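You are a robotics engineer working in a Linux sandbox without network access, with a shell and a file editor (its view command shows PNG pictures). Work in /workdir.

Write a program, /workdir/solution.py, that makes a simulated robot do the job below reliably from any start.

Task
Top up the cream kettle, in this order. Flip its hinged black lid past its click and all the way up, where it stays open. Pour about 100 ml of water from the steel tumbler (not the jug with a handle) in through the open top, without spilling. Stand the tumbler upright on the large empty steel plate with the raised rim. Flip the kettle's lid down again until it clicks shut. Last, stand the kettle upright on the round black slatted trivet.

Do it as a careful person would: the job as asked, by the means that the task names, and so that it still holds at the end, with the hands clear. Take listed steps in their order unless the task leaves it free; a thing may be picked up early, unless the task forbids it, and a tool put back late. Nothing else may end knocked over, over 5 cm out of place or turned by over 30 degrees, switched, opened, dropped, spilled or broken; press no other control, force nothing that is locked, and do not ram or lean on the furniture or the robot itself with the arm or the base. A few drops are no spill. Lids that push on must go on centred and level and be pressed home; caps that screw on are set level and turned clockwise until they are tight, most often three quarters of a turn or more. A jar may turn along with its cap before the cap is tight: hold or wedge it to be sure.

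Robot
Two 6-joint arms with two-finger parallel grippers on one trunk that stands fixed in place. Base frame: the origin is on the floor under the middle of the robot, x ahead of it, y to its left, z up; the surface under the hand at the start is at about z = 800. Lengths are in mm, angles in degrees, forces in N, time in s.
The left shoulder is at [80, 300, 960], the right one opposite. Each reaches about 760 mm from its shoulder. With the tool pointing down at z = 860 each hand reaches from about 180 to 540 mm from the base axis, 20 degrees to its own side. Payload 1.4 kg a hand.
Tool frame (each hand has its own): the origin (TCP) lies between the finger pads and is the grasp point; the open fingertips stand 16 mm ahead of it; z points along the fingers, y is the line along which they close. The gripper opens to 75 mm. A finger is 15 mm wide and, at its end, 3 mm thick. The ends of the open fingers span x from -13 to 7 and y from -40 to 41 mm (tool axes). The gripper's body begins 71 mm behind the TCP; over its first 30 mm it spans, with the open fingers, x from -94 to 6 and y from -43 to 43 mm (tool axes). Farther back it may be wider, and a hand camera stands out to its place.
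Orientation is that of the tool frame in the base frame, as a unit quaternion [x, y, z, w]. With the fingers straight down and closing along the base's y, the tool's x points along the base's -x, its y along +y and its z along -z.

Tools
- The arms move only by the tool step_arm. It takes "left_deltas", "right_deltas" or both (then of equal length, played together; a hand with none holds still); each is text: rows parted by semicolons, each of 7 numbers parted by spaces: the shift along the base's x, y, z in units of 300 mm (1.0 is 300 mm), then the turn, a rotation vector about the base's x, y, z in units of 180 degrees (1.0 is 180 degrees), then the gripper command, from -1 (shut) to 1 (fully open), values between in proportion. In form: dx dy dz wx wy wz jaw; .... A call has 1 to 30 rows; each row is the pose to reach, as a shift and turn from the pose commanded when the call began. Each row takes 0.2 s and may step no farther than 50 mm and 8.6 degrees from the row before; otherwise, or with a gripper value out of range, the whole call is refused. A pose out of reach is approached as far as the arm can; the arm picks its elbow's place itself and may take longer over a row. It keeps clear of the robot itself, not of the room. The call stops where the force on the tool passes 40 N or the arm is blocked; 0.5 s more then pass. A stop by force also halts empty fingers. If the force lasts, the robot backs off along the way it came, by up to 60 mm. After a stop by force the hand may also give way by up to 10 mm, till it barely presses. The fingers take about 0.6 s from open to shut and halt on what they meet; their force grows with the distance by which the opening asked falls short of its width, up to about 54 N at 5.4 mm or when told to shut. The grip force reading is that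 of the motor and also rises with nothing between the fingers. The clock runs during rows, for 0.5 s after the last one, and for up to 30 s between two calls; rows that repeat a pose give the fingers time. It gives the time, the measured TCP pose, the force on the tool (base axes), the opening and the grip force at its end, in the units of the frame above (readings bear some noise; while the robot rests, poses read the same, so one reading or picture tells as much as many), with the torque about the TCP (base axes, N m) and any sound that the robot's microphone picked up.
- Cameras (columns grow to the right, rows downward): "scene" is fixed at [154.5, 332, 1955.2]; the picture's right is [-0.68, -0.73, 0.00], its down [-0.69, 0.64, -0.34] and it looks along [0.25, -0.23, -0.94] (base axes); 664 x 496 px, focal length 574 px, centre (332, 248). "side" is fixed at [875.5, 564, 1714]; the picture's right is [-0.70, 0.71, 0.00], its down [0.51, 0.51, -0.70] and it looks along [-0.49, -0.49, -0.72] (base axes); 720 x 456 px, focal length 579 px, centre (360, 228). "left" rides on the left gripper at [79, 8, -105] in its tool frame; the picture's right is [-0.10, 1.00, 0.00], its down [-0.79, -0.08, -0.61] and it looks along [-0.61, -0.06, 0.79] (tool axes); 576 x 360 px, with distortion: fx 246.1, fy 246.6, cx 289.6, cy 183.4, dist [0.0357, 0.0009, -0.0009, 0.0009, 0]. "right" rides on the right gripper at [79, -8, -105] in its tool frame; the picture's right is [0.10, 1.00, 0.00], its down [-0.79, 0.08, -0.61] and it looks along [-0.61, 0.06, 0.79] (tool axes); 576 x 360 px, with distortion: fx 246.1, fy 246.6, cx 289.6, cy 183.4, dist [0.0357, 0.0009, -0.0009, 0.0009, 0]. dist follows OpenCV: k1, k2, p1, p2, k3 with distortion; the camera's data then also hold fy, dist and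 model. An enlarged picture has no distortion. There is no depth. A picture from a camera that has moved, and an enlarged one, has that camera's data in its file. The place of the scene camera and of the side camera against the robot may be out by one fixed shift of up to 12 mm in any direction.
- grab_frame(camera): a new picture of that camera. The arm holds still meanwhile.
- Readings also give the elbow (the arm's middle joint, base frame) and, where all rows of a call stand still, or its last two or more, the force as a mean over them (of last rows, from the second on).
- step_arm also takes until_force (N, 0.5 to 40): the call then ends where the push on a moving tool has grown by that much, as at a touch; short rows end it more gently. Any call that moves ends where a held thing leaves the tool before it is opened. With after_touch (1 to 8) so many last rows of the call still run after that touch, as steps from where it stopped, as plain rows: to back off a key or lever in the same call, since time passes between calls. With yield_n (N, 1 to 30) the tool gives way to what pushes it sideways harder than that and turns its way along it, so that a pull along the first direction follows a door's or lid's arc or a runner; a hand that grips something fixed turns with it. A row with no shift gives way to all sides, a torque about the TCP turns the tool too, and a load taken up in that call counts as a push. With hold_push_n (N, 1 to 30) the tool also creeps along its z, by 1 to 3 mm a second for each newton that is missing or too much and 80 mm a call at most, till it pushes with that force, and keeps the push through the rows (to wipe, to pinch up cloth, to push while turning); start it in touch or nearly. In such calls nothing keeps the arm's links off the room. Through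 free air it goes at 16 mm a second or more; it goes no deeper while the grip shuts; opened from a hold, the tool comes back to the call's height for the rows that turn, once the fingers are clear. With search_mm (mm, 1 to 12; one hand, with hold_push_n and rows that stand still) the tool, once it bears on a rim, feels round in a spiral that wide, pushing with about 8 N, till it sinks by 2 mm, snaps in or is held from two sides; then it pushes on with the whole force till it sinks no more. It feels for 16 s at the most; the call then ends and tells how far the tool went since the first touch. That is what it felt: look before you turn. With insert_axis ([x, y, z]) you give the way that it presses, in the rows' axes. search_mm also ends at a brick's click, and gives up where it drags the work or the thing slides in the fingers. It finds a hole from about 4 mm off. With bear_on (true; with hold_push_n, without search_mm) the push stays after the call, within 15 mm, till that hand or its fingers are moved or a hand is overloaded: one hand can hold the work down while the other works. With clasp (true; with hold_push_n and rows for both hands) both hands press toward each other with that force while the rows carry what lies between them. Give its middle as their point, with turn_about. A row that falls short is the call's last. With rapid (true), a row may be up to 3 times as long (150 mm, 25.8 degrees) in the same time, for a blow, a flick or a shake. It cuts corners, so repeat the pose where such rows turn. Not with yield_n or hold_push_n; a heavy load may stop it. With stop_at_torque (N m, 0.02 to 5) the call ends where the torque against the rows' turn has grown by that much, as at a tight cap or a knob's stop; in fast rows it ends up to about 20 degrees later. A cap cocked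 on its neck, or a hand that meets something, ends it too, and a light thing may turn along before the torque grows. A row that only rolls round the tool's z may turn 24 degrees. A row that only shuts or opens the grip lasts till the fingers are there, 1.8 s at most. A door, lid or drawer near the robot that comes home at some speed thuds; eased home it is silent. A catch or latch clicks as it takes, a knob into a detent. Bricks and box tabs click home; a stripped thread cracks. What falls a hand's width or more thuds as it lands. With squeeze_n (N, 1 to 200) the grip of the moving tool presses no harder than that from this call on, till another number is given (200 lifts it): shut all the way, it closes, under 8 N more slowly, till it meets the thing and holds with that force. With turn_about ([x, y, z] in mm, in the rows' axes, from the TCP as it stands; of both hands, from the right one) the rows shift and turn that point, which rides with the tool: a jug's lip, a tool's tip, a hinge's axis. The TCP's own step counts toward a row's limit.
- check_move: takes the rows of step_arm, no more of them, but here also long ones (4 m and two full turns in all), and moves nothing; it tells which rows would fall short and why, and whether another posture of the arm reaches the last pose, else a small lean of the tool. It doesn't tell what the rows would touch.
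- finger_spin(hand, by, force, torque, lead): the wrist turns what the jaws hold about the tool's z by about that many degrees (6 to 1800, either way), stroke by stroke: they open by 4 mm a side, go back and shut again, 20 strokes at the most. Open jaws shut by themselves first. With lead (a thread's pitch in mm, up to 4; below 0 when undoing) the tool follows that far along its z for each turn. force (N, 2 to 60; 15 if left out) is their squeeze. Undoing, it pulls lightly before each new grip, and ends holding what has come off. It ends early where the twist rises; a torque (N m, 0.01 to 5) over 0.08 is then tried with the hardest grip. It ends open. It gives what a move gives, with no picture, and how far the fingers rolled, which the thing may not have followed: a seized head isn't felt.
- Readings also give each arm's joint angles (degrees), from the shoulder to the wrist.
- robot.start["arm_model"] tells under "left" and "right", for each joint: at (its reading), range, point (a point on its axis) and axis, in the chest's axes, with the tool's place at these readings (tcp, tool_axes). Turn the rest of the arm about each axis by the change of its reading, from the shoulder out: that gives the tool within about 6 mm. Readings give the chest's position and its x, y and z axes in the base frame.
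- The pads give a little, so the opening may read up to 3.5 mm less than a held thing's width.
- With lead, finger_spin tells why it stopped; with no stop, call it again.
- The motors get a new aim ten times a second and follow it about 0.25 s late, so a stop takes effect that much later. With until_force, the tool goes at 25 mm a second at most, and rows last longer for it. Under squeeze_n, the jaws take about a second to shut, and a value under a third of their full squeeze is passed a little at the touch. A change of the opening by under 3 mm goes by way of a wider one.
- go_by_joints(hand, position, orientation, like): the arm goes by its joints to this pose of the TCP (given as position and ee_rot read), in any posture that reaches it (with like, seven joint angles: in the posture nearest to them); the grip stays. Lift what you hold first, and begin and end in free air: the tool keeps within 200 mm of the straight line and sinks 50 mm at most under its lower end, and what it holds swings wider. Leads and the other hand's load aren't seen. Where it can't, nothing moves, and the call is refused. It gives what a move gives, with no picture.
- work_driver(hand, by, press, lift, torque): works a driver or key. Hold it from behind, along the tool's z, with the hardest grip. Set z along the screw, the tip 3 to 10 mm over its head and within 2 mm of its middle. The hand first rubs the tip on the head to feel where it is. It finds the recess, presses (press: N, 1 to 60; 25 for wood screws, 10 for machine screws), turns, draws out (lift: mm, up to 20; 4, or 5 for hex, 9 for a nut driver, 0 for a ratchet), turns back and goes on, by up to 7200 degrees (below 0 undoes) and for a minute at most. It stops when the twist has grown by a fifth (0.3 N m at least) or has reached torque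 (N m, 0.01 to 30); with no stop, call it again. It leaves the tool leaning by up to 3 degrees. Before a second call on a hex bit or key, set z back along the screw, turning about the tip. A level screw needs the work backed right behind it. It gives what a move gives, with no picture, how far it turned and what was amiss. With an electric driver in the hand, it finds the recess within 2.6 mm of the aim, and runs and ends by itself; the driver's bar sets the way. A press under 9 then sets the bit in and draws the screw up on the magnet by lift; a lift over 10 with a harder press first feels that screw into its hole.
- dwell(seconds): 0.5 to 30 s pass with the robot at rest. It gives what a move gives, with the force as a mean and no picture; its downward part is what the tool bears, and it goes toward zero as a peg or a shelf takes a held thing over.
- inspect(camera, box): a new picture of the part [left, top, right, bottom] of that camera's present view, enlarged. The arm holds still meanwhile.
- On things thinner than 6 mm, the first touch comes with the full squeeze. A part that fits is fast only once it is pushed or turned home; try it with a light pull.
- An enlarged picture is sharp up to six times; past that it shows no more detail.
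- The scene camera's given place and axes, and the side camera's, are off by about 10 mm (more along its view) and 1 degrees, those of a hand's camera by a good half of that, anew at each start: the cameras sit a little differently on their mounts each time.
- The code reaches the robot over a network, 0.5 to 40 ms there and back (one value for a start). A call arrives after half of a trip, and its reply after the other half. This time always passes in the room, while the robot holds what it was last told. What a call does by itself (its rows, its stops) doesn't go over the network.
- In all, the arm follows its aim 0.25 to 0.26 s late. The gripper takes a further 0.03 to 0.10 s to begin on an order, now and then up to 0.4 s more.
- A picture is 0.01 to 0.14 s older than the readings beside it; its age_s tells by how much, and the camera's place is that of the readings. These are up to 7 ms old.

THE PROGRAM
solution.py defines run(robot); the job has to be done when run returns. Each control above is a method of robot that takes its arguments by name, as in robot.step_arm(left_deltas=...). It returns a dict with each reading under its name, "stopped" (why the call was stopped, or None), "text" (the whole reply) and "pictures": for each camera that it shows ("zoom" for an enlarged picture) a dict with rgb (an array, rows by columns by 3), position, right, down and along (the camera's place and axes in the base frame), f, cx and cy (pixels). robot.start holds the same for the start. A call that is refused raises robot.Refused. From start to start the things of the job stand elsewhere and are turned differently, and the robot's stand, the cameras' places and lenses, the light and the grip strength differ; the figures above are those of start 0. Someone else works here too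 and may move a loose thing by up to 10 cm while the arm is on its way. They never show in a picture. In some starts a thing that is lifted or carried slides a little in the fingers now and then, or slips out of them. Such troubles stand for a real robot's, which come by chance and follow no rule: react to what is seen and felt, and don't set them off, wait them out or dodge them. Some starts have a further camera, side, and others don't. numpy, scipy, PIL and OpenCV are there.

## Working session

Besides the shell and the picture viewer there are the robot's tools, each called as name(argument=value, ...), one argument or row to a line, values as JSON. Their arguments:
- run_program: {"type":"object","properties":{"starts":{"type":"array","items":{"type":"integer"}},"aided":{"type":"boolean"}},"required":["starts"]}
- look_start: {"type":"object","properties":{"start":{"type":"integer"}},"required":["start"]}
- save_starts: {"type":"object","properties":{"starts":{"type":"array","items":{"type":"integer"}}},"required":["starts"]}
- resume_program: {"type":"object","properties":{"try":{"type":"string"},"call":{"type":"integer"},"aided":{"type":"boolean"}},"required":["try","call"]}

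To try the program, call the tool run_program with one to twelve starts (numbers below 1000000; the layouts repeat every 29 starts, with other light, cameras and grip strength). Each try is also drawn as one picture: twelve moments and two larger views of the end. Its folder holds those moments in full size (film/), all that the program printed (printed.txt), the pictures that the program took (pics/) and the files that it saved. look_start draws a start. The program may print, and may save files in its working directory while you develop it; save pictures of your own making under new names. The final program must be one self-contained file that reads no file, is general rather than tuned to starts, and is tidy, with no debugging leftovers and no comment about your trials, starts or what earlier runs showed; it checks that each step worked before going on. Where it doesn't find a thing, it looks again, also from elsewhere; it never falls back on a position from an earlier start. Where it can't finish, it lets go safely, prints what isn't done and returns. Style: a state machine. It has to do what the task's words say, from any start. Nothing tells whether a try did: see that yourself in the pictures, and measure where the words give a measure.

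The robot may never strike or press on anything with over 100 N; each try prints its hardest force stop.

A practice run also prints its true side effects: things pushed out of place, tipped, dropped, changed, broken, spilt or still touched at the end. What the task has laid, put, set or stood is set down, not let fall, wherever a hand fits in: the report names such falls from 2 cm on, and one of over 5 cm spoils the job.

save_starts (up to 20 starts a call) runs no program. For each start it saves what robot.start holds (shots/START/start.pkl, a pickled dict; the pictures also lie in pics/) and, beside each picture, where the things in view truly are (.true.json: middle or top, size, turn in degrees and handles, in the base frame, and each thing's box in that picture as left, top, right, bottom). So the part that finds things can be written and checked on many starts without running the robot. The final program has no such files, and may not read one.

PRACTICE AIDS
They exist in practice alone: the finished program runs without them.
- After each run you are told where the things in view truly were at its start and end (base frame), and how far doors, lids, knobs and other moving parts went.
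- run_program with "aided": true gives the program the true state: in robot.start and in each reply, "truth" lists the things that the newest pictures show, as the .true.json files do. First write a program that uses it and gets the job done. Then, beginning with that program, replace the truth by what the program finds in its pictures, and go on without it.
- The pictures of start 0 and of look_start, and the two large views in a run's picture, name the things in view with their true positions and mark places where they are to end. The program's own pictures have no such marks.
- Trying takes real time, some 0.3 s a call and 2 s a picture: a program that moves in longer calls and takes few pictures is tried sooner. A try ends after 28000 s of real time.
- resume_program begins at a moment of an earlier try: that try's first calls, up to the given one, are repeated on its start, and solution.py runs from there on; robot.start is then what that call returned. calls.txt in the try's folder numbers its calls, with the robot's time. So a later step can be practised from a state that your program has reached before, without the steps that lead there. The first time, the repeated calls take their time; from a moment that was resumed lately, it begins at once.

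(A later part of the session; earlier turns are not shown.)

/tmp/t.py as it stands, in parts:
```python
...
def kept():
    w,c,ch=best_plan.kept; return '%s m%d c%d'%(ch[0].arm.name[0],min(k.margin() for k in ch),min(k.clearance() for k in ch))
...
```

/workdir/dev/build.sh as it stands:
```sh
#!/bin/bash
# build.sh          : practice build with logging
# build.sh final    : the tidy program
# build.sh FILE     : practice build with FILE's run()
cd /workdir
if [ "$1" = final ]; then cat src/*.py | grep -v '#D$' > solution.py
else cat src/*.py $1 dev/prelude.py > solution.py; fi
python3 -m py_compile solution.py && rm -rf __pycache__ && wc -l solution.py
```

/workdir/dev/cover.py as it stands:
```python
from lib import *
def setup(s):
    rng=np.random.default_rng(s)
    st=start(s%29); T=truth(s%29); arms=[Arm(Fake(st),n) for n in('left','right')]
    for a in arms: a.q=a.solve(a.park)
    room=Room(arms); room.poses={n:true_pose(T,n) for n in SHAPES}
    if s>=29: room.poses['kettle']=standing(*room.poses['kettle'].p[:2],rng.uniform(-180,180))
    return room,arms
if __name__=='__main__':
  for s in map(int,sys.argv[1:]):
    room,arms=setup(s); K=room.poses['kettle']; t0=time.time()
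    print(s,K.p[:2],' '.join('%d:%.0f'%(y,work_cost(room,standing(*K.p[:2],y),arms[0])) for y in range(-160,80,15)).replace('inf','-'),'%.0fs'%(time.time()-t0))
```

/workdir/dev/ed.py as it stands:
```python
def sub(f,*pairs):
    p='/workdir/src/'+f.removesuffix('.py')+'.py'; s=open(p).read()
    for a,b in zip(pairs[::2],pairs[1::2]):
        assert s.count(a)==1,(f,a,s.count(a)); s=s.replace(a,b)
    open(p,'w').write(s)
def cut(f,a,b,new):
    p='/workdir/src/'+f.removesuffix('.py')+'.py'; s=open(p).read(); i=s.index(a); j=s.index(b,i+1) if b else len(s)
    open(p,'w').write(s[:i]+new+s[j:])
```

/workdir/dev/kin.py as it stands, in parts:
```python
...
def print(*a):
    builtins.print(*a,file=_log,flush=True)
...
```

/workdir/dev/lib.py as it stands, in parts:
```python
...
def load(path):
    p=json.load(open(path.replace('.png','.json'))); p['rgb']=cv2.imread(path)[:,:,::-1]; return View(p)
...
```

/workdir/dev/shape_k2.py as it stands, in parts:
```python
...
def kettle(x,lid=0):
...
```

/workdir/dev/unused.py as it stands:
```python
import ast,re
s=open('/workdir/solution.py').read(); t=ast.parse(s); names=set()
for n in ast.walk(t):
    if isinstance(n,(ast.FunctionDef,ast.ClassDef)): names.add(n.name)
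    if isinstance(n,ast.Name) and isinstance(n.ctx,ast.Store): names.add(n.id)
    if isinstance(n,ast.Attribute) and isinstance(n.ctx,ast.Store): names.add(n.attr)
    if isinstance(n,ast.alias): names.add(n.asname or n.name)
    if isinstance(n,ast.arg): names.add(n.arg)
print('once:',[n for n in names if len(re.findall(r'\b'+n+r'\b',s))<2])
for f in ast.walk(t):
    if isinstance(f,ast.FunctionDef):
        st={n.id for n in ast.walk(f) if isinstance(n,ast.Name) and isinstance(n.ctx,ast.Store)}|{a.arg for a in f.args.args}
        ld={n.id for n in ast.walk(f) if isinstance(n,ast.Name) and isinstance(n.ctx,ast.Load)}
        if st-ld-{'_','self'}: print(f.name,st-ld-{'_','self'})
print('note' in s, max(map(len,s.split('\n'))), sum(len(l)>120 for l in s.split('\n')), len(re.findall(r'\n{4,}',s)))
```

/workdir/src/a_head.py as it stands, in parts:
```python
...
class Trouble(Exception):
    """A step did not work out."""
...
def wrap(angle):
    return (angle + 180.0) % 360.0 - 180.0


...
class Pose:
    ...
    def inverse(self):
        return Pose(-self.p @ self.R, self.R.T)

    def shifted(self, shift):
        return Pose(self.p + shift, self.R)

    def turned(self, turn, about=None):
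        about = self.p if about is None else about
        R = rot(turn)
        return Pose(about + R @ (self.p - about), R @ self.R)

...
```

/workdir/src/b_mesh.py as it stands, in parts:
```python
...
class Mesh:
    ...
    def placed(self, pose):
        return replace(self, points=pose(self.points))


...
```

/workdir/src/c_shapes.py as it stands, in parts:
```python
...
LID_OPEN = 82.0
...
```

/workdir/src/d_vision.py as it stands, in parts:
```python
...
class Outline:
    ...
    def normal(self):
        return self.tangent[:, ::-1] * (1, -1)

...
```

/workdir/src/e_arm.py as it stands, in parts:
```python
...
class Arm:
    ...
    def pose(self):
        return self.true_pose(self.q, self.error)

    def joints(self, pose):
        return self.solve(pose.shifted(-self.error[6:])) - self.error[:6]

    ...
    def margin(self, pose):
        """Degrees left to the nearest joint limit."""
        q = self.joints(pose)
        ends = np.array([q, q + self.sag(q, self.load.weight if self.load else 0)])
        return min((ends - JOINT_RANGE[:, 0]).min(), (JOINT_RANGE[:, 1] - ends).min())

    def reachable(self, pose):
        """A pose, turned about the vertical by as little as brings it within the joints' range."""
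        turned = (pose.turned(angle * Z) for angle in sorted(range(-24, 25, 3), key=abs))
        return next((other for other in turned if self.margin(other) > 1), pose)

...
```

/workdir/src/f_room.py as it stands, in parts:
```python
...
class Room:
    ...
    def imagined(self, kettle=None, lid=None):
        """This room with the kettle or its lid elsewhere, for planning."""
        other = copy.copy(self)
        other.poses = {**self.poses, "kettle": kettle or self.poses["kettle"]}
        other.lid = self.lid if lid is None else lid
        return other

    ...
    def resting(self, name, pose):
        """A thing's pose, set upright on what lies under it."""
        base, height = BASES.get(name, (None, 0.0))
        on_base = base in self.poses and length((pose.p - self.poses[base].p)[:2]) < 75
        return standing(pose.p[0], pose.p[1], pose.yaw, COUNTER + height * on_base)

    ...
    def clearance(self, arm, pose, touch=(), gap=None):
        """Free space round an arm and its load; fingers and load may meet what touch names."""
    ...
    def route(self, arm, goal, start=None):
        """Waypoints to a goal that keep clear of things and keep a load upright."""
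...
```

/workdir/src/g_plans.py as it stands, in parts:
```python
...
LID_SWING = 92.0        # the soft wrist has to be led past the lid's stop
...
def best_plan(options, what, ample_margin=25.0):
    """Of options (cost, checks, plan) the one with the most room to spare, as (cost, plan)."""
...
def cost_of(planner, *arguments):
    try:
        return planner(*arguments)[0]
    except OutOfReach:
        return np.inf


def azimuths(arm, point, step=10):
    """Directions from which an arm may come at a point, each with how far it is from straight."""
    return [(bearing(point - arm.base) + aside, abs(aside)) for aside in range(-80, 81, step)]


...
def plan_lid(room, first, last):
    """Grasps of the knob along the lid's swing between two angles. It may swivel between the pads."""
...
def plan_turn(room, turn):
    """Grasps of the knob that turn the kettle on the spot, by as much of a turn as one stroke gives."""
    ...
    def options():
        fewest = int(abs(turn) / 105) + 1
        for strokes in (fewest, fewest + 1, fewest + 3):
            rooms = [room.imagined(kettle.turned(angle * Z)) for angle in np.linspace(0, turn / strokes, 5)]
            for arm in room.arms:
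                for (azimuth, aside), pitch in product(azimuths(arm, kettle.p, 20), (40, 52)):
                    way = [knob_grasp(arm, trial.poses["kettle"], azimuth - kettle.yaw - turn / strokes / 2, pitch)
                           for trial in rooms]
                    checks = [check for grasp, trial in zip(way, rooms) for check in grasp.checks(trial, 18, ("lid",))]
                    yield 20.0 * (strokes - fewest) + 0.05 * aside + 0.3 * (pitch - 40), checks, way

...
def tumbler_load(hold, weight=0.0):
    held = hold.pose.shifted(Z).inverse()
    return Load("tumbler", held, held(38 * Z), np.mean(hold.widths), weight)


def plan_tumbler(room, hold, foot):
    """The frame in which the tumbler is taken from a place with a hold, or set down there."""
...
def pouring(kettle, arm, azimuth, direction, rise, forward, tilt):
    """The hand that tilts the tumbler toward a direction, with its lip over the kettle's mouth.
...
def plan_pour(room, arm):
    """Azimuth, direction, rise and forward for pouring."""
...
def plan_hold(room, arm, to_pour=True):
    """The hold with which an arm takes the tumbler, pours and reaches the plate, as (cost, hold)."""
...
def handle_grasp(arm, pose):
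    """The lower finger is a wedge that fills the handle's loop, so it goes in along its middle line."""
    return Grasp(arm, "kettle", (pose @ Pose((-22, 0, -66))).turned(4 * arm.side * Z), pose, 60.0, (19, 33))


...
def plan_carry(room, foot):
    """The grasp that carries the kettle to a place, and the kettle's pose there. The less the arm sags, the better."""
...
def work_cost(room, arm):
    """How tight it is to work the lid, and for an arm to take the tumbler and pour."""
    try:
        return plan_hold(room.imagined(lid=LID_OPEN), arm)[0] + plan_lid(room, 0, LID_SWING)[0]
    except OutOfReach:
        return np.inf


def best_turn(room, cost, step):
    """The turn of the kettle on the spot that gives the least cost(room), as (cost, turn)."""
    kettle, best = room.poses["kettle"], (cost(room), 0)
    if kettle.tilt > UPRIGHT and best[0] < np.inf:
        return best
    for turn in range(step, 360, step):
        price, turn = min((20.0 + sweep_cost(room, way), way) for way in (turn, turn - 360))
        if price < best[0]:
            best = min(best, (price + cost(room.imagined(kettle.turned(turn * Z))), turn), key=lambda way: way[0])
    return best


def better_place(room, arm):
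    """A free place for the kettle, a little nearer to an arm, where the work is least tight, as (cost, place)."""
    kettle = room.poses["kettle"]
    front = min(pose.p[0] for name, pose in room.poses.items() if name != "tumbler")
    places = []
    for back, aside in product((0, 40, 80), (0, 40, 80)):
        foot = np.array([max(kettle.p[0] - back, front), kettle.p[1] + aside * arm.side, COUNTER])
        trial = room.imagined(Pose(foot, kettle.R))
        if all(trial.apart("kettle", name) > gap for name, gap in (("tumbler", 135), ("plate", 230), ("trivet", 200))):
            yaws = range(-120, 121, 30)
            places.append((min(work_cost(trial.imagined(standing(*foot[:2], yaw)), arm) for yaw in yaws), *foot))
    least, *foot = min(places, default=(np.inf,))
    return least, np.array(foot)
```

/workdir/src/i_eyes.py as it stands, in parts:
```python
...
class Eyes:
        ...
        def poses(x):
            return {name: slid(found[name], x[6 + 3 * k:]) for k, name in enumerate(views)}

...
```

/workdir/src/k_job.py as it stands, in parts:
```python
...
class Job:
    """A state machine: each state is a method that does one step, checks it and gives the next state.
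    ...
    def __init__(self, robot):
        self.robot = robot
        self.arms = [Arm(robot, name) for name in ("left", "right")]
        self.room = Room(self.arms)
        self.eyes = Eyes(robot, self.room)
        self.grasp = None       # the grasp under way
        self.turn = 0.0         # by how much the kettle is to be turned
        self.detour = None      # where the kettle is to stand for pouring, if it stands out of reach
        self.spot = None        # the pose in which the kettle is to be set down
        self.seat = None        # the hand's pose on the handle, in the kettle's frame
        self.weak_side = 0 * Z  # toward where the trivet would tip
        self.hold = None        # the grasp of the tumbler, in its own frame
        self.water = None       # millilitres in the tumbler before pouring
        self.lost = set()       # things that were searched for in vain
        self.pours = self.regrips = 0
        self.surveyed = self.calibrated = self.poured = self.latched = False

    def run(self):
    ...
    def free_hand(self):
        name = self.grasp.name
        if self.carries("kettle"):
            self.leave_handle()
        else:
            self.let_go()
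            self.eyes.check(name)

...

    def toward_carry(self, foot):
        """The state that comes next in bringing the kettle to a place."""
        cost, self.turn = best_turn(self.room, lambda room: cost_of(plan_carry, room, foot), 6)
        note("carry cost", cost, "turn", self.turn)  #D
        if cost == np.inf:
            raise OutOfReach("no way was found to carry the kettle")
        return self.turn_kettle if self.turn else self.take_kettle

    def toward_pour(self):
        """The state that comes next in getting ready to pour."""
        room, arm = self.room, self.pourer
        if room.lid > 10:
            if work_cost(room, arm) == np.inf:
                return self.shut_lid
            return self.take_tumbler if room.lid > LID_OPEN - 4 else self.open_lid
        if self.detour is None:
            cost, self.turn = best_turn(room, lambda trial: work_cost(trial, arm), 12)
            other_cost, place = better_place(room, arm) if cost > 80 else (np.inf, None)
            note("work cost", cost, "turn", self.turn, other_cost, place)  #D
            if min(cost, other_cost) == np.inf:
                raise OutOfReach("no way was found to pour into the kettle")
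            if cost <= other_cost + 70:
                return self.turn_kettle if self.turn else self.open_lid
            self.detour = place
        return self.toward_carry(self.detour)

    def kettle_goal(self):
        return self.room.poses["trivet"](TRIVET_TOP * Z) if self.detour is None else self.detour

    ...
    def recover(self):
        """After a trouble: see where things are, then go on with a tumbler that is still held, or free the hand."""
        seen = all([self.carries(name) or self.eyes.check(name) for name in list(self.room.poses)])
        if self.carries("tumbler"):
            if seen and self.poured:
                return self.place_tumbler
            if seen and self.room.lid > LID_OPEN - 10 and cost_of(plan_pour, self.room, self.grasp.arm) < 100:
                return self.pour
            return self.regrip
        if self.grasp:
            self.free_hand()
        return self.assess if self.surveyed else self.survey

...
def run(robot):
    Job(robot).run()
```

```bash
cd /workdir/dev && cp -r ../src /tmp/src_050 && cat > /tmp/e1.py <<'EOF'
from ed import *
sub('g_plans',
'product(azimuths(arm, kettle.p, 20), (40, 52)):','product(azimuths(arm, kettle.p, 20), (30, 40, 52)):',
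'0.3 * (pitch - 40), checks, way','0.3 * abs(pitch - 40), checks, way',
'''        if price < best[0]:
            best = min(best, (price + cost(room.imagined(kettle.turned(turn * Z))), turn), key=lambda way: way[0])
    return best
''','''        trial = room.imagined(kettle.turned(turn * Z))
        if price < best[0]:
            price += cost(trial)
        if price < best[0] and cost_of(plan_turn, room, turn) + cost_of(plan_turn, trial, -turn) < np.inf:
            best = price, turn
    return best
''')
sub('k_job',
'''    def toward_carry(self, foot):
        """The state that comes next in bringing the kettle to a place."""
        cost, self.turn = best_turn(self.room, lambda room: cost_of(plan_carry, room, foot), 6)
''','''    def toward_carry(self, foot):
        """The state that comes next in bringing the kettle to a place."""
        cost, self.turn = turn_to_carry(self.room, foot)
''',
'''            if cost <= other_cost + 70:
''','''            if cost <= other_cost + 70 or cost < np.inf and turn_to_carry(room, place)[0] == np.inf:
''',
'''        if self.grasp:
            self.free_hand()
        return self.assess if''','''        self.detour = None
        if self.grasp:
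            self.free_hand()
        return self.assess if''')
sub('g_plans','''def better_place(room, arm):''','''def turn_to_carry(room, foot):
    return best_turn(room, lambda trial: cost_of(plan_carry, trial, foot), 6)


def better_place(room, arm):''')
EOF
./py /tmp/e1.py; cat ../src/f_room.py; grep -h "offsets" ../runs/04[0-9]*/log.txt ../runs/050*/log.txt | sed -E 's/ +/ /g' | cut -c1-100 | head -60
```

```text
# ---------------------------------------------------------------- what is where

TREES = {name: cKDTree(cloud(shape, 5)) for name, shape in {**SHAPES, "lid": LID}.items()}
CARRIED = {"tumbler": cloud(SHAPES["tumbler"], 14), "kettle": cloud(SHAPES["kettle"], 24)}
JUTTING = cloud(HANDLE + SWITCH, 10)
BASES = {"tumbler": ("plate", PLATE_FLOOR), "kettle": ("trivet", TRIVET_TOP)}


class Room:
    """The known places of the things, and the free space that they leave to the arms."""

    def __init__(self, arms):
        self.arms = arms
        self.poses = {}
        self.lid = 0.0

    def imagined(self, kettle=None, lid=None):
        """This room with the kettle or its lid elsewhere, for planning."""
        other = copy.copy(self)
        other.poses = {**self.poses, "kettle": kettle or self.poses["kettle"]}
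        other.lid = self.lid if lid is None else lid
        return other

    def shape(self, name):
        return kettle_shape(self.lid) if name == "kettle" else SHAPES[name]

    def placed(self, name):
        for arm in self.arms:
            if arm.load and arm.load.name == name:
                return self.shape(name).placed(arm.pose @ arm.load.pose)
        return self.shape(name).placed(self.poses[name])

    def resting(self, name, pose):
        """A thing's pose, set upright on what lies under it."""
        base, height = BASES.get(name, (None, 0.0))
        on_base = base in self.poses and length((pose.p - self.poses[base].p)[:2]) < 75
        return standing(pose.p[0], pose.p[1], pose.yaw, COUNTER + height * on_base)

    def apart(self, name, other):
        return length((self.poses[name].p - self.poses[other].p)[:2])

    def bears(self, base, within=75.0):
        """Whether the plate or the trivet has its thing standing on it, so near to its middle."""
        return any(base == under and {name, base} <= self.poses.keys() and self.apart(name, base) < within
                   for name, (under, _) in BASES.items())

    def distance(self, name, balls):
        pose = self.poses["kettle"] @ lid_pose(self.lid) if name == "lid" else self.poses[name]
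        return (TREES[name].query(pose.inverse()(balls[:, :3]), distance_upper_bound=95)[0] - balls[:, 3]).min()

    def clearance(self, arm, pose, touch=(), gap=None):
        """Free space round an arm and its load; fingers and load may meet what touch names."""
        gap = arm.gap if gap is None else gap
        tips = [(FINGER_CLOUD + gap / 2 * Y) * (1, side, 1) for side in (1, -1)]
        if arm.load:
            tips.append(arm.load.pose(CARRIED[arm.load.name]))
        body = arm.balls(pose)
        whole = np.vstack([body, np.insert(pose(np.vstack(tips)), 3, 0.0, 1)])
        names = [name for name in self.poses if not (arm.load and arm.load.name == name)]
        names += ["lid"] * ("kettle" in names)
        gaps = [self.distance(name, body if name in touch else whole) for name in names
                if not (name == "tumbler" and name in touch)]
        if "counter" not in touch:
            gaps.append((whole[:, 2] - whole[:, 3]).min() - COUNTER)
        for other in self.arms:
            if other.name != arm.name:
                balls = other.balls(other.pose)
                balls = np.vstack([balls, [*other.pose((-30, 0, -30)), 65]])
                gaps.append((length(whole[:, None, :3] - balls[:, :3]) - whole[:, 3:] - balls[:, 3]).min() - 15)
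        return min(min(gaps), 50.0)

    def route(self, arm, goal, start=None):
        """Waypoints to a goal that keep clear of things and keep a load upright."""
        start = start or arm.pose
        ends = [(pose, self.clearance(arm, pose) - 3, min(arm.margin(pose) - 1, 3)) for pose in (start, goal)]
        floor = min(start.p[2], goal.p[2])

        def passable(a, b, wanted):
            poses = steps_between(a, b, 25)
            return (all(arm.margin(pose) > min(end[2] for end in ends) for pose in poses)
                    and all(self.clearance(arm, pose) > min(wanted, *(room + 0.15 * length(pose.p - end.p)
                                                                      for end, room, _ in ends))
                            for pose in poses[::3] + poses))

        detours = []
        for share, rise, pull, swing in product((0.5, 0.15, 0.85, 0.0, 1.0), (0, 50, 110, 180, 260),
                                                (0, 70, 150, -70), (0, 35, -35)):
            via = start.toward(goal, share)
            via = via.shifted(rise * Z - pull * heading(bearing(via.p - arm.base))).turned(swing * Z)
            detours.append([via, goal])
        if not arm.load:
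            joints = np.linspace(arm.solve(start), arm.solve(goal), 7)[1:-1]
            for rise in (0, 60, 130):
                detours.append([arm.chain(q)[2].shifted(rise * Z) for q in joints] + [goal])
            for back, rise in product((0, 60), (0, 60, 150)):
                detours.append([backed(start, back).shifted(rise * Z), arm.park,
                                backed(goal, back).shifted(rise * Z), goal])
        detours = [way for way in detours if min(pose.p[2] for pose in way) >= floor - 1]
        detours.sort(key=lambda way: sum(span(a, b) + length(b.p - a.p) for a, b in zip([start] + way, way)))
        for wanted in (35, 20):
            for way in detours:
                if all(passable(a, b, wanted) for a, b in zip([start] + way, way)):
                    return way
        raise Trouble(f"the {arm.name} arm has no free way")


[23 45s] offsets left [ 0.6 0.3 -0.1 -0.7 1.4 -0.6 -4.6 1.6 1.2] rest [0.8 0.4 1.6 0.9 2.1 4.6]
[31 63s] offsets right [-0.1 0.1 -0.1 -1.3 -0.6 -3.9 -7.9 0.6 1.1] rest [0.3 0.4 1.7 2.5 2.1 1.8]
[23 44s] offsets left [ 0.3 0.1 -0.1 -6.1 -1.3 -0.5 -26.3 -3.1 3.2] rest [0.2 0.8 0.6 0.5 1.7 1.6]
[31 63s] offsets right [-0.6 0.2 -0. 2.6 -0.7 -0.1 8.9 0.9 -0.9] rest [0.4 0.2 1.3 1. 1.9 4. ]
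[23 45s] offsets left [ 0.4 0.3 -0. -0.6 1.4 -0.7 -3. 3.6 1.1] rest [0.4 0.3 1.4 1. 1.5 3.2]
[31 64s] offsets right [-0.3 -0. -0.2 -1.3 -0.9 -3.6 -9.2 0.2 -0.5] rest [0.5 0.5 0.9 2.2 2.3 7.4]
[23 44s] offsets left [ 0.3 0.1 -0.1 -6. -1.3 -0.5 -26.1 -2.8 3.2] rest [0.2 0.8 0.7 0.6 1.5 1.7]
[31 64s] offsets right [-0.4 0.2 0. 2.6 -0.4 0.1 9.6 0.7 -1. ] rest [0.3 0.2 0.9 0.9 1.7 1.9]
[23 44s] offsets left [-0.3 0.1 -0.1 1.9 -3.1 1.1 4.1 -6.5 -1.9] rest [0.1 0.2 0.4 0.1 0.9 1.6]
[31 63s] offsets right [ -0.4 -0.1 -0.1 -2.3 -1.2 -2.7 -10.2 0.9 1.5] rest [0.3 0.2 0.2 0.8 0.7 0.6]
[23 42s] offsets left [ 0.1 0. -0. -2.1 -0.7 3.2 -8.9 -3.7 2.4] rest [0.4 0.9 1.1 0.7 0.8 1.3]
[31 62s] offsets right [ 0. -0.3 -0.1 0.7 1.1 -0.4 0.9 1.3 -3.9] rest [0.8 0.5 0.3 0.7 1.8 4.3]
[23 43s] offsets left [ 0.6 0.1 -0. -0.4 1.3 -0.7 -2.5 2. 0.8] rest [0.3 0.5 0.7 0.5 1.6 1.6]
[31 62s] offsets right [-0.3 0.2 -0.1 -1.4 -0.8 -4. -7.6 1.4 1.9] rest [0.3 0.3 1.2 1.1 1.4 1.5]
[23 44s] offsets left [ 0.3 0.3 0.1 3.3 1.6 0.4 14.4 1.5 -0.3] rest [0.4 0.7 0.8 0.6 3.1 1.5]
[31 62s] offsets right [-0.7 0.1 0. 2.7 -2. 0.5 10.3 -5.9 0.2] rest [0.5 0. 0.4 0.7 1.9 2.6]
[23 43s] offsets left [ 0.3 0. 0. 5.6 0.1 0.7 21.8 -0.1 -4.2] rest [0.5 0.4 0.4 1.6 1.1 1. ]
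[31 62s] offsets right [ -0.1 -0. -0.1 -2.4 0.7 -1. -11.6 2.9 2.2] rest [0.3 0.6 0.3 1.2 0.1 0.6]
[23 44s] offsets left [ 0.2 0.1 -0. 3. 0.3 0.3 10.6 0.7 -2.1] rest [0.2 0.3 0.5 0.7 2.1 1.9]
[31 62s] offsets right [ -0.1 -0. -0.1 -3.1 0. 4.4 -15. -2.4 2.4] rest [0.2 0.4 0.4 0.8 1. 1. ]
[23 43s] offsets left [ 0.1 0.1 -0.1 -2.7 0.5 -2.1 -12.1 6. 1.5] rest [0.5 0.7 1.6 0.8 2.2 4. ]
[31 62s] offsets right [-0.1 -0. -0.1 2. 0.3 3. 6.6 -0.9 -0.1] rest [0.3 0.1 0.3 0.5 0.6 1. ]
[23 45s] offsets left [ 0.5 -0.1 -0.1 2.8 2. -0.9 9.1 6.6 -1.8] rest [1.3 0.2 0.3 0.7 1.1 2. ]
[31 64s] offsets right [-0.3 -0.1 -0. 0.8 0.9 -0.4 2.1 4. -0.2] rest [0.4 0.2 0.5 0.8 0.9 1. ]
[23 42s] offsets left [ 0.1 -0.2 -0.1 -2.1 -0.7 2.9 -10.1 -3.4 0.4] rest [0.8 1. 0.2 0.6 1.5 1.6]
[31 60s] offsets right [ 0.2 -0.2 -0.1 0.7 1.1 -0.2 1.7 1. -3. ] rest [1.2 0.6 0.2 0.6 2.2 4.5]
[23 45s] offsets left [ 0.5 0.2 -0. -0.6 1.5 -0.5 -3.5 3.3 0.9] rest [0.2 0.5 1.7 0.7 1.5 4.5]
[31 63s] offsets right [-0.3 0.1 -0.1 -1.4 -0.8 -3.9 -8.3 1.1 1. ] rest [0.2 0.3 0.5 1.7 1.8 2.1]
[23 40s] offsets left [ 0.1 -0.2 -0.1 -2.2 -0.6 2.9 -9.5 -2.6 0.7] rest [0.8 0.9 0.4 0.5 1.6 1.3]
[31 59s] offsets right [ 0.1 -0.1 -0.1 0.8 1.2 -0.3 1.5 2.3 -2.6] rest [1.1 0.5 0.2 0.6 1.2 1.6]
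[23 44s] offsets left [ 0.3 -0.1 -0.1 0.9 -1.1 0.6 1.5 -3.9 -0.6] rest [0.5 0.6 0.3 0.8 1.4 0.9]
[31 63s] offsets right [-0.5 -0.1 0.1 2.5 0.5 -0.6 11.2 3.8 -2.6] rest [1.5 0.6 0.4 1.2 1.2 1.1]
[23 44s] offsets left [ 0.3 0.1 -0. 2.3 -1. 2.2 7.6 -4.6 -1.5] rest [0.5 1.1 0.7 0.7 2.7 2. ]
[31 63s] offsets right [ 0.1 0.1 -0.1 -2.7 -0.2 -0.6 -12.5 -1.8 3. ] rest [0.6 1. 1.1 0.5 0.3 1.3]
[23 41s] offsets left [ 0.2 0.1 -0.1 -0.4 0.5 -1.5 -3.3 0.4 0.5] rest [0.5 0.2 0.5 1.2 1.5 1. ]
[31 61s] offsets right [ 0.2 -0.1 -0. 0.4 1.1 -3.3 0.2 2.4 -0.3] rest [0.2 0.2 1.4 1.5 0.5 1.2]
[23 42s] offsets left [ 0. -0.1 -0.1 1.4 -0.7 -1.6 3. 0.4 -2.1] rest [1.1 1.8 0.3 1.2 2. 1.3]
[31 61s] offsets right [-0.1 -0.1 -0.1 0.9 0.7 -2.9 1.9 2.9 -2.4] rest [0.5 0.2 0.3 1.7 1.4 3.1]
[23 44s] offsets left [ 0.1 0.2 -0. 1.9 -0.5 2.9 5.8 -2.2 -1.1] rest [0.6 0.4 0.7 1.3 1.2 2. ]
[31 63s] offsets right [-0.1 0.2 -0. -1.1 -0.4 -2.6 -5.1 0.8 1.7] rest [0.4 0.2 0.7 1.3 1. 1.3]
[23 45s] offsets left [-0.2 -0. -0. 3.5 -2.3 1.5 11.9 -2. -3.8] rest [1. 1.1 0.3 0.8 1.5 4.1]
[31 64s] offsets right [-0.3 -0.2 -0. 2.5 -1.5 -2. 10.4 -1.9 -2.3] rest [0.8 0.7 0.7 1. 1.3 3.6]
[23 44s] offsets left [-0.2 0.3 0. 1. -0.4 2.1 3.7 0.1 1.6] rest [0.2 0.4 0.4 0.8 0.6 2.1]
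[31 63s] offsets right [ -0.5 0.1 -0.1 -2.6 -0.2 2.8 -13.1 -0.7 1. ] rest [0.2 0.1 0.7 1.6 1.6 2.1]
[23 44s] offsets left [ 0.2 0.3 -0. 3. 1. 0.6 10.3 2.4 -1. ] rest [0.9 1.6 0.6 2. 3. 2.6]
[31 63s] offsets right [-0.3 -0.2 -0.1 4.6 1.3 -1.1 15. 4.8 -5.5] rest [0.5 0.7 0.4 1.8 0.4 0.7]
[23 44s] offsets left [ 0.4 0.3 -0.1 -2.9 0.7 1.4 -13. -0.8 1.9] rest [0.3 0.4 0.6 1.6 3. 3.2]
[31 63s] offsets right [ -0.5 -0.1 -0.1 -2.5 -0.5 2.4 -12.1 -0.8 1.5] rest [0.3 0.1 0.2 1.4 0.5 0.6]
[23 41s] offsets left [-0.2 -0.5 -0.2 -0.2 -1.4 5.5 -5.1 -5.6 -3.4] rest [1.6 2.6 0.3 1.3 2. 3.6]
[31 60s] offsets right [-0.1 -0.1 -0.1 1.3 1. -1.4 3.2 4.2 -1.6] rest [0.6 0.4 0.3 1.7 1.2 1.4]
[23 44s] offsets left [ 0.1 0.2 -0.1 0.3 -1.6 1. -1. -3.2 0.6] rest [0.2 0.2 0.8 0.7 0.8 1.9]
[31 63s] offsets right [-0.4 0.2 0. -0.9 -0.7 2.7 -3.8 -1.8 1.1] rest [0.2 0.5 0.6 0.3 1.2 0.8]
[23 42s] offsets left [ 0.2 0.2 -0. 0.4 0.3 3.2 -0.5 -5.5 0.5] rest [0.9 1.2 0.6 1.5 1.6 0.9]
[31 61s] offsets right [-0.3 -0.1 -0.1 1.7 -0.8 -0.5 5.2 -4.1 -1.9] rest [0.8 0.9 0.3 3.4 1. 4. ]
[23 44s] offsets left [ 0.5 0.1 -0. 2.4 0.9 -0.2 8.7 0.1 -1.4] rest [0.7 0.4 0.7 1.5 1.1 1.1]
[31 63s] offsets right [-0. -0. -0. 0.7 0.9 -0.3 1.9 0.7 -1.2] rest [0.1 0.2 0.3 1.2 1.2 1.9]
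[23 41s] offsets left [ 0.4 -0. -0.1 -5.9 -1.2 -0.6 -27.1 -3.4 2.2] rest [0.2 0.6 0.4 0.6 1. 1. ]
[31 60s] offsets right [-0.5 0. -0. 2.5 -0.6 -0. 7.8 -1. -1.7] rest [0.5 0.7 0.6 1.3 1.6 2.4]
[23 40s] offsets left [ 0.5 -0.1 -0.1 -2.3 1.3 -0.3 -12.6 1.5 0.8] rest [0.9 0.6 0.8 2.3 1.6 3.3]
[31 60s] offsets right [-0.1 -0. -0. 3.1 0.9 -2.1 11.1 2.6 -3.2] rest [0.4 0.3 0.6 1.4 1.4 1. ]
```

```bash
cd /workdir/dev && cat > dry.py <<'EOF'
from cover import *
def dry(s,k):
    room,arms=setup(s); rng=np.random.default_rng(1000*k+s); log=[]
    for a in arms:
        w=np.clip(rng.normal(0,[3,1.5,2.4]),-6.5,6.5)
        a.error=a.offsets=np.array([*rng.normal(0,[.35,.2,.1]),*w,4.1*w[0]+rng.normal(0,1.5),2.2*w[1]+rng.normal(0,1.5),-.6*w[0]+rng.normal(0,1)])
        a.q=a.joints(a.park)
    for n in room.poses: room.poses[n]=room.poses[n].shifted(np.append(rng.normal(0,1.2,2),0))
    j=Job.__new__(Job); j.room=room; j.arms=arms; j.detour=None; j.turn=0
    def go(arm,pose):
        room.route(arm,pose); arm.q=arm.joints(pose)
    def say(t): log.append('%s%s m%.0f c%.0f'%(t,best_plan.kept[2][0].arm.name[0].upper(),min(c.margin() for c in best_plan.kept[2]),min(c.clearance() for c in best_plan.kept[2])))
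    def turn():
        _,way=plan_turn(room,j.turn); a=way[0].arm; go(a,way[0].near); y=room.poses['kettle'].yaw
        room.poses['kettle']=room.resting('kettle',way[-1].pose@way[0].pose.inverse()@room.poses['kettle']).turned(rng.normal(0,2)*Z)
        say('turn%.0f/%.0f'%(wrap(room.poses['kettle'].yaw-y),j.turn)); a.q=a.joints(way[-1].near); go(a,a.park)
    def carry(goal):
        _,(g,spot)=plan_carry(room,goal); say('carry'); a=g.arm; go(a,g.near); seat=room.poses['kettle'].inverse()@g.pose
        room.poses['kettle']=spot.shifted(np.append(rng.normal(0,4,2),0)); a.q=a.joints(a.reachable(handle_grasp(a,spot@seat).near)); go(a,a.park); j.detour=None
    def lid(f,t,end):
        _,way=plan_lid(room,f,t); say('lid'); a=way[0].arm; go(a,way[0].near); room.lid=end; a.q=a.joints(way[-1].near); go(a,a.park)
    try:
        for i in range(14):
            st=j.toward_pour().__name__
            if st=='turn_kettle': turn()
            elif st=='take_kettle': carry(j.detour)
            elif st=='open_lid': lid(0,LID_SWING,LID_OPEN)
            elif st=='shut_lid': lid(room.lid,0,0)
            else: break
        else: raise Trouble('loop')
        a=j.pourer; _,h=plan_hold(room,a); log.append('body' if h.gap>50 else 'RIM')
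        g=h.placed(plan_tumbler(room,h,room.poses['tumbler'].p)[1]); say('take'); go(a,g.near)
        a.load=tumbler_load(h,2.4); a.gap=a.load.gap; a.q=a.joints(g.pose.shifted(45*Z))
        _,how=plan_pour(room,a); say('pour'); go(a,pouring(room.poses['kettle'],a,*how,rng.uniform(30,42)))
        spot=plan_tumbler(room,h,room.resting('tumbler',room.poses['plate']).p)[1]; say('put'); go(a,spot.shifted(45*Z)@a.load.pose.inverse())
        a.load=None; a.gap=h.gap; room.poses['tumbler']=spot; a.q=a.joints(h.placed(spot).near); go(a,a.park)
        lid(LID_OPEN,0,0); goal=j.kettle_goal()
        for i in range(10):
            if j.toward_carry(goal).__name__=='turn_kettle': turn()
            else: break
        else: raise Trouble('loop')
        carry(goal); r='ok'
    except Trouble as t: r='FAIL '+str(t)
    return r,[np.round(a.error[3:6]) for a in arms],log
if __name__=='__main__':
    for k in map(int,sys.argv[1].split(',')):
        for s in map(int,sys.argv[2:]):
            t=time.time(); r,e,log=dry(s,k); print(s,k,r,*e,' | '.join(log),'%.0fs'%(time.time()-t),flush=True)
EOF
(./py dry.py 0,1 10 1 5 8 20 21 > /tmp/dryA.txt 2>&1 &) ; timeout 560 ./py dry.py 2,3 10 1 5 8 20 21 > /tmp/dryB.txt 2>&1; cat /tmp/dryA.txt /tmp/dryB.txt
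```

```text
10 0 ok [-3. -1. -2.] [-1. -1. -2.] turn-49/-48R m18 c19 | carryR m14 c20 | turn37/36R m33 c19 | lidR m24 c26 | body | takeL m24 c13 | pourL m16 c23 | putL m20 c15 | lidR m32 c24 | turn-46/-42R m31 c19 | carryR m10 c28 421s
10 2 ok [-2. -1.  1.] [-0.  2.  2.] turn-56/-54R m20 c19 | carryR m12 c28 | turn49/48L m29 c24 | lidR m27 c26 | body | takeL m20 c13 | pourL m14 c23 | putL m17 c15 | lidR m30 c24 | turn-38/-36L m35 c22 | carryR m9 c11 394s
```

```bash
cd /workdir/dev && top -b -n 1 | head -12; cat /tmp/dryA.txt; sed -n 1,113p ../src/a_head.py
```

```text
top - 05:15:11 up 15:13,  0 users,  load average: 1.93, 1.77, 1.48
Tasks: 79 total, 2 running, 77 sleep, 0 d-sleep, 0 stopped, 0 zombie
%Cpu(s): 53.5 us,  2.3 sy,  0.0 ni, 41.9 id,  2.3 wa,  0.0 hi,  0.0 si,  0.0 st 
MiB Mem :   3984.7 total,   3480.3 free,    427.0 used,    334.8 buff/cache     
MiB Swap:      0.0 total,      0.0 free,      0.0 used.   3557.7 avail Mem 

  PID USER      PR  NI    VIRT    RES    SHR S  %CPU  %MEM     TIME+ COMMAND
14321 agent     20   0  423944 106136  51012 R  99.1   2.6   9:10.96 python3.13
  440 root      20   0   41612  25488   5568 S   5.0   0.6   9:09.63 python3.13
    1 root      10 -10   67308  14396   9996 S   0.0   0.4   3:17.91 process_a+
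    2 root      20   0       0      0      0 S   0.0   0.0   0:00.01 kthreadd
    3 root      20   0       0      0      0 S   0.0   0.0   0:00.00 pool_work+
10 0 ok [-3. -1. -2.] [-1. -1. -2.] turn-49/-48R m18 c19 | carryR m14 c20 | turn37/36R m33 c19 | lidR m24 c26 | body | takeL m24 c13 | pourL m16 c23 | putL m20 c15 | lidR m32 c24 | turn-46/-42R m31 c19 | carryR m10 c28 421s
"""Top up the kettle: open its lid, pour from the tumbler, put the tumbler on the plate,
shut the lid and stand the kettle on the trivet.

Things are found by fitting the outlines of their shapes to edges in the pictures. Moves are
planned on the arm's joints against those shapes. Lengths are in mm, angles in degrees.
"""
import copy
from dataclasses import dataclass, replace
from itertools import product

import cv2
import numpy as np
from scipy import ndimage
from scipy.optimize import least_squares
from scipy.spatial import cKDTree
from scipy.spatial.transform import Rotation

X, Y, Z = np.eye(3)
COUNTER = 800.0


class Trouble(Exception):
    """A step did not work out."""


class OutOfReach(Trouble):
    """No arm has room for a step as things stand."""


# ---------------------------------------------------------------- geometry

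def rot(vector):
    return Rotation.from_rotvec(np.asarray(vector, float), degrees=True).as_matrix()


def turn_of(matrix):
    return Rotation.from_matrix(matrix).as_rotvec(degrees=True)


def heading(angle):
    return np.array([np.cos(np.radians(angle)), np.sin(np.radians(angle)), 0.0])


def bearing(vector):
    return np.degrees(np.arctan2(vector[1], vector[0]))


def wrap(angle):
    return (angle + 180.0) % 360.0 - 180.0


def length(vector):
    return np.linalg.norm(vector, axis=-1)


def unit(vector):
    return vector / np.maximum(length(vector), 1e-9)[..., None]


class Pose:
    """A rigid placement; calling it carries points from its own frame to the outer one."""

    def __init__(self, p=(0.0, 0.0, 0.0), R=np.eye(3)):
        self.p, self.R = np.array(p, float), R

    def __call__(self, points):
        return np.asarray(points, float) @ self.R.T + self.p

    def __matmul__(self, other):
        return Pose(self(other.p), self.R @ other.R)

    def inverse(self):
        return Pose(-self.p @ self.R, self.R.T)

    def shifted(self, shift):
        return Pose(self.p + shift, self.R)

    def turned(self, turn, about=None):
        about = self.p if about is None else about
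        R = rot(turn)
        return Pose(about + R @ (self.p - about), R @ self.R)

    def nudged(self, change):
        return self.shifted(change[:3]).turned(change[3:6])

    def toward(self, other, share):
        return Pose(self.p + share * (other.p - self.p),
                    rot(share * turn_of(other.R @ self.R.T)) @ self.R)

    @property
    def yaw(self):
        return bearing(self.R[:, 0])

    @property
    def tilt(self):
        return np.degrees(np.arccos(np.clip(self.R[2, 2], -1.0, 1.0)))


def standing(x, y, yaw=0.0, z=COUNTER):
    return Pose((x, y, z), rot(yaw * Z))


def slid(pose, change):
    """A standing pose after a shift along x and y and a turn about z."""
    return pose.shifted((change[0], change[1], 0.0)).turned(change[2] * Z)


def grid(half, step):
    """Level shifts that fill a square."""
    ticks = np.arange(-half, half + step / 2, step)
    return np.array([(x, y, 0.0) for x in ticks for y in ticks])
```

```bash
cd /workdir/dev && cat > /tmp/prof.py <<'EOF'
from cover import *
import cProfile,pstats
room,arms=setup(10)
def f():
    print(work_cost(room,arms[0])); print(cost_of(plan_carry,room,room.poses['trivet'].p)); print(cost_of(plan_turn,room,-40))
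cProfile.run('f()','/tmp/p.out'); pstats.Stats('/tmp/p.out').sort_stats('cumtime').print_stats(28)
EOF
./py /tmp/prof.py | cut -c1-150 | grep -v "^$"; grep -n "rot(" ../src/*.py | wc -l
```

```text
123.04067233099104
152.91895735513526
3.0
Thu Dec 24 05:15:19 2026    /tmp/p.out
         604428 function calls (604060 primitive calls) in 0.735 seconds
   Ordered by: cumulative time
   List reduced from 197 to 28 due to restriction <28>
   ncalls  tottime  percall  cumtime  percall filename:lineno(function)
        1    0.000    0.000    0.737    0.737 {built-in method builtins.exec}
        1    0.000    0.000    0.737    0.737 <string>:1(<module>)
        1    0.000    0.000    0.737    0.737 /tmp/prof.py:4(f)
        6    0.003    0.001    0.735    0.123 /workdir/src/g_plans.py:49(best_plan)
        5    0.000    0.000    0.597    0.119 /workdir/src/g_plans.py:69(cost_of)
        1    0.000    0.000    0.505    0.505 /workdir/src/g_plans.py:273(work_cost)
        1    0.000    0.000    0.366    0.366 /workdir/src/g_plans.py:200(plan_hold)
        1    0.000    0.000    0.346    0.346 /workdir/src/g_plans.py:186(plan_pour)
     2197    0.001    0.000    0.217    0.000 /workdir/src/g_plans.py:18(margin)
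     2197    0.011    0.000    0.216    0.000 /workdir/src/e_arm.py:115(margin)
      613    0.004    0.000    0.203    0.000 /workdir/src/g_plans.py:190(options)
     2448    0.038    0.000    0.198    0.000 /workdir/src/g_plans.py:172(pouring)
     1200    0.001    0.000    0.197    0.000 {built-in method builtins.all}
     3037    0.001    0.000    0.196    0.000 /workdir/src/g_plans.py:52(<genexpr>)
        1    0.000    0.000    0.139    0.139 /workdir/src/g_plans.py:88(plan_lid)
     2353    0.005    0.000    0.137    0.000 /workdir/src/e_arm.py:108(sag)
        1    0.000    0.000    0.137    0.137 /workdir/src/g_plans.py:248(plan_carry)
     1157    0.030    0.000    0.124    0.000 /workdir/src/e_arm.py:87(chain)
     2047    0.009    0.000    0.120    0.000 /workdir/src/g_plans.py:81(knob_grasp)
        1    0.000    0.000    0.096    0.096 /workdir/src/g_plans.py:121(plan_turn)
       79    0.001    0.000    0.091    0.001 /workdir/src/g_plans.py:257(options)
     2353    0.006    0.000    0.090    0.000 /workdir/src/e_arm.py:105(joints)
    16206    0.084    0.000    0.087    0.000 /workdir/src/a_head.py:32(rot)
      307    0.001    0.000    0.084    0.000 /workdir/src/g_plans.py:98(options)
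     2423    0.059    0.000    0.083    0.000 /workdir/src/e_arm.py:74(solve)
      307    0.002    0.000    0.083    0.000 /workdir/src/g_plans.py:94(swing)
       35    0.000    0.000    0.082    0.002 /workdir/src/g_plans.py:21(clearance)
13
```

```bash
cd /workdir && dev/build.sh final && python3 dev/unused.py; cp solution.py /tmp/solution_pre051.py; dev/build.sh; grep -n "EXTRA_TILT" solution.py; cat /tmp/dryA.txt
```

```text
2044 solution.py
once: ['__add__', '__len__', '__matmul__', '__call__']
False 120 0 0
2135 solution.py
1570:EXTRA_TILT = 2.7    # degrees of tilt for the water that banks up behind the lip
1948:        ready, last = tilt_keeping(self.water) - 10, tilt_keeping(rest) + EXTRA_TILT * (1 + self.pours)
10 0 ok [-3. -1. -2.] [-1. -1. -2.] turn-49/-48R m18 c19 | carryR m14 c20 | turn37/36R m33 c19 | lidR m24 c26 | body | takeL m24 c13 | pourL m16 c23 | putL m20 c15 | lidR m32 c24 | turn-46/-42R m31 c19 | carryR m10 c28 421s
```

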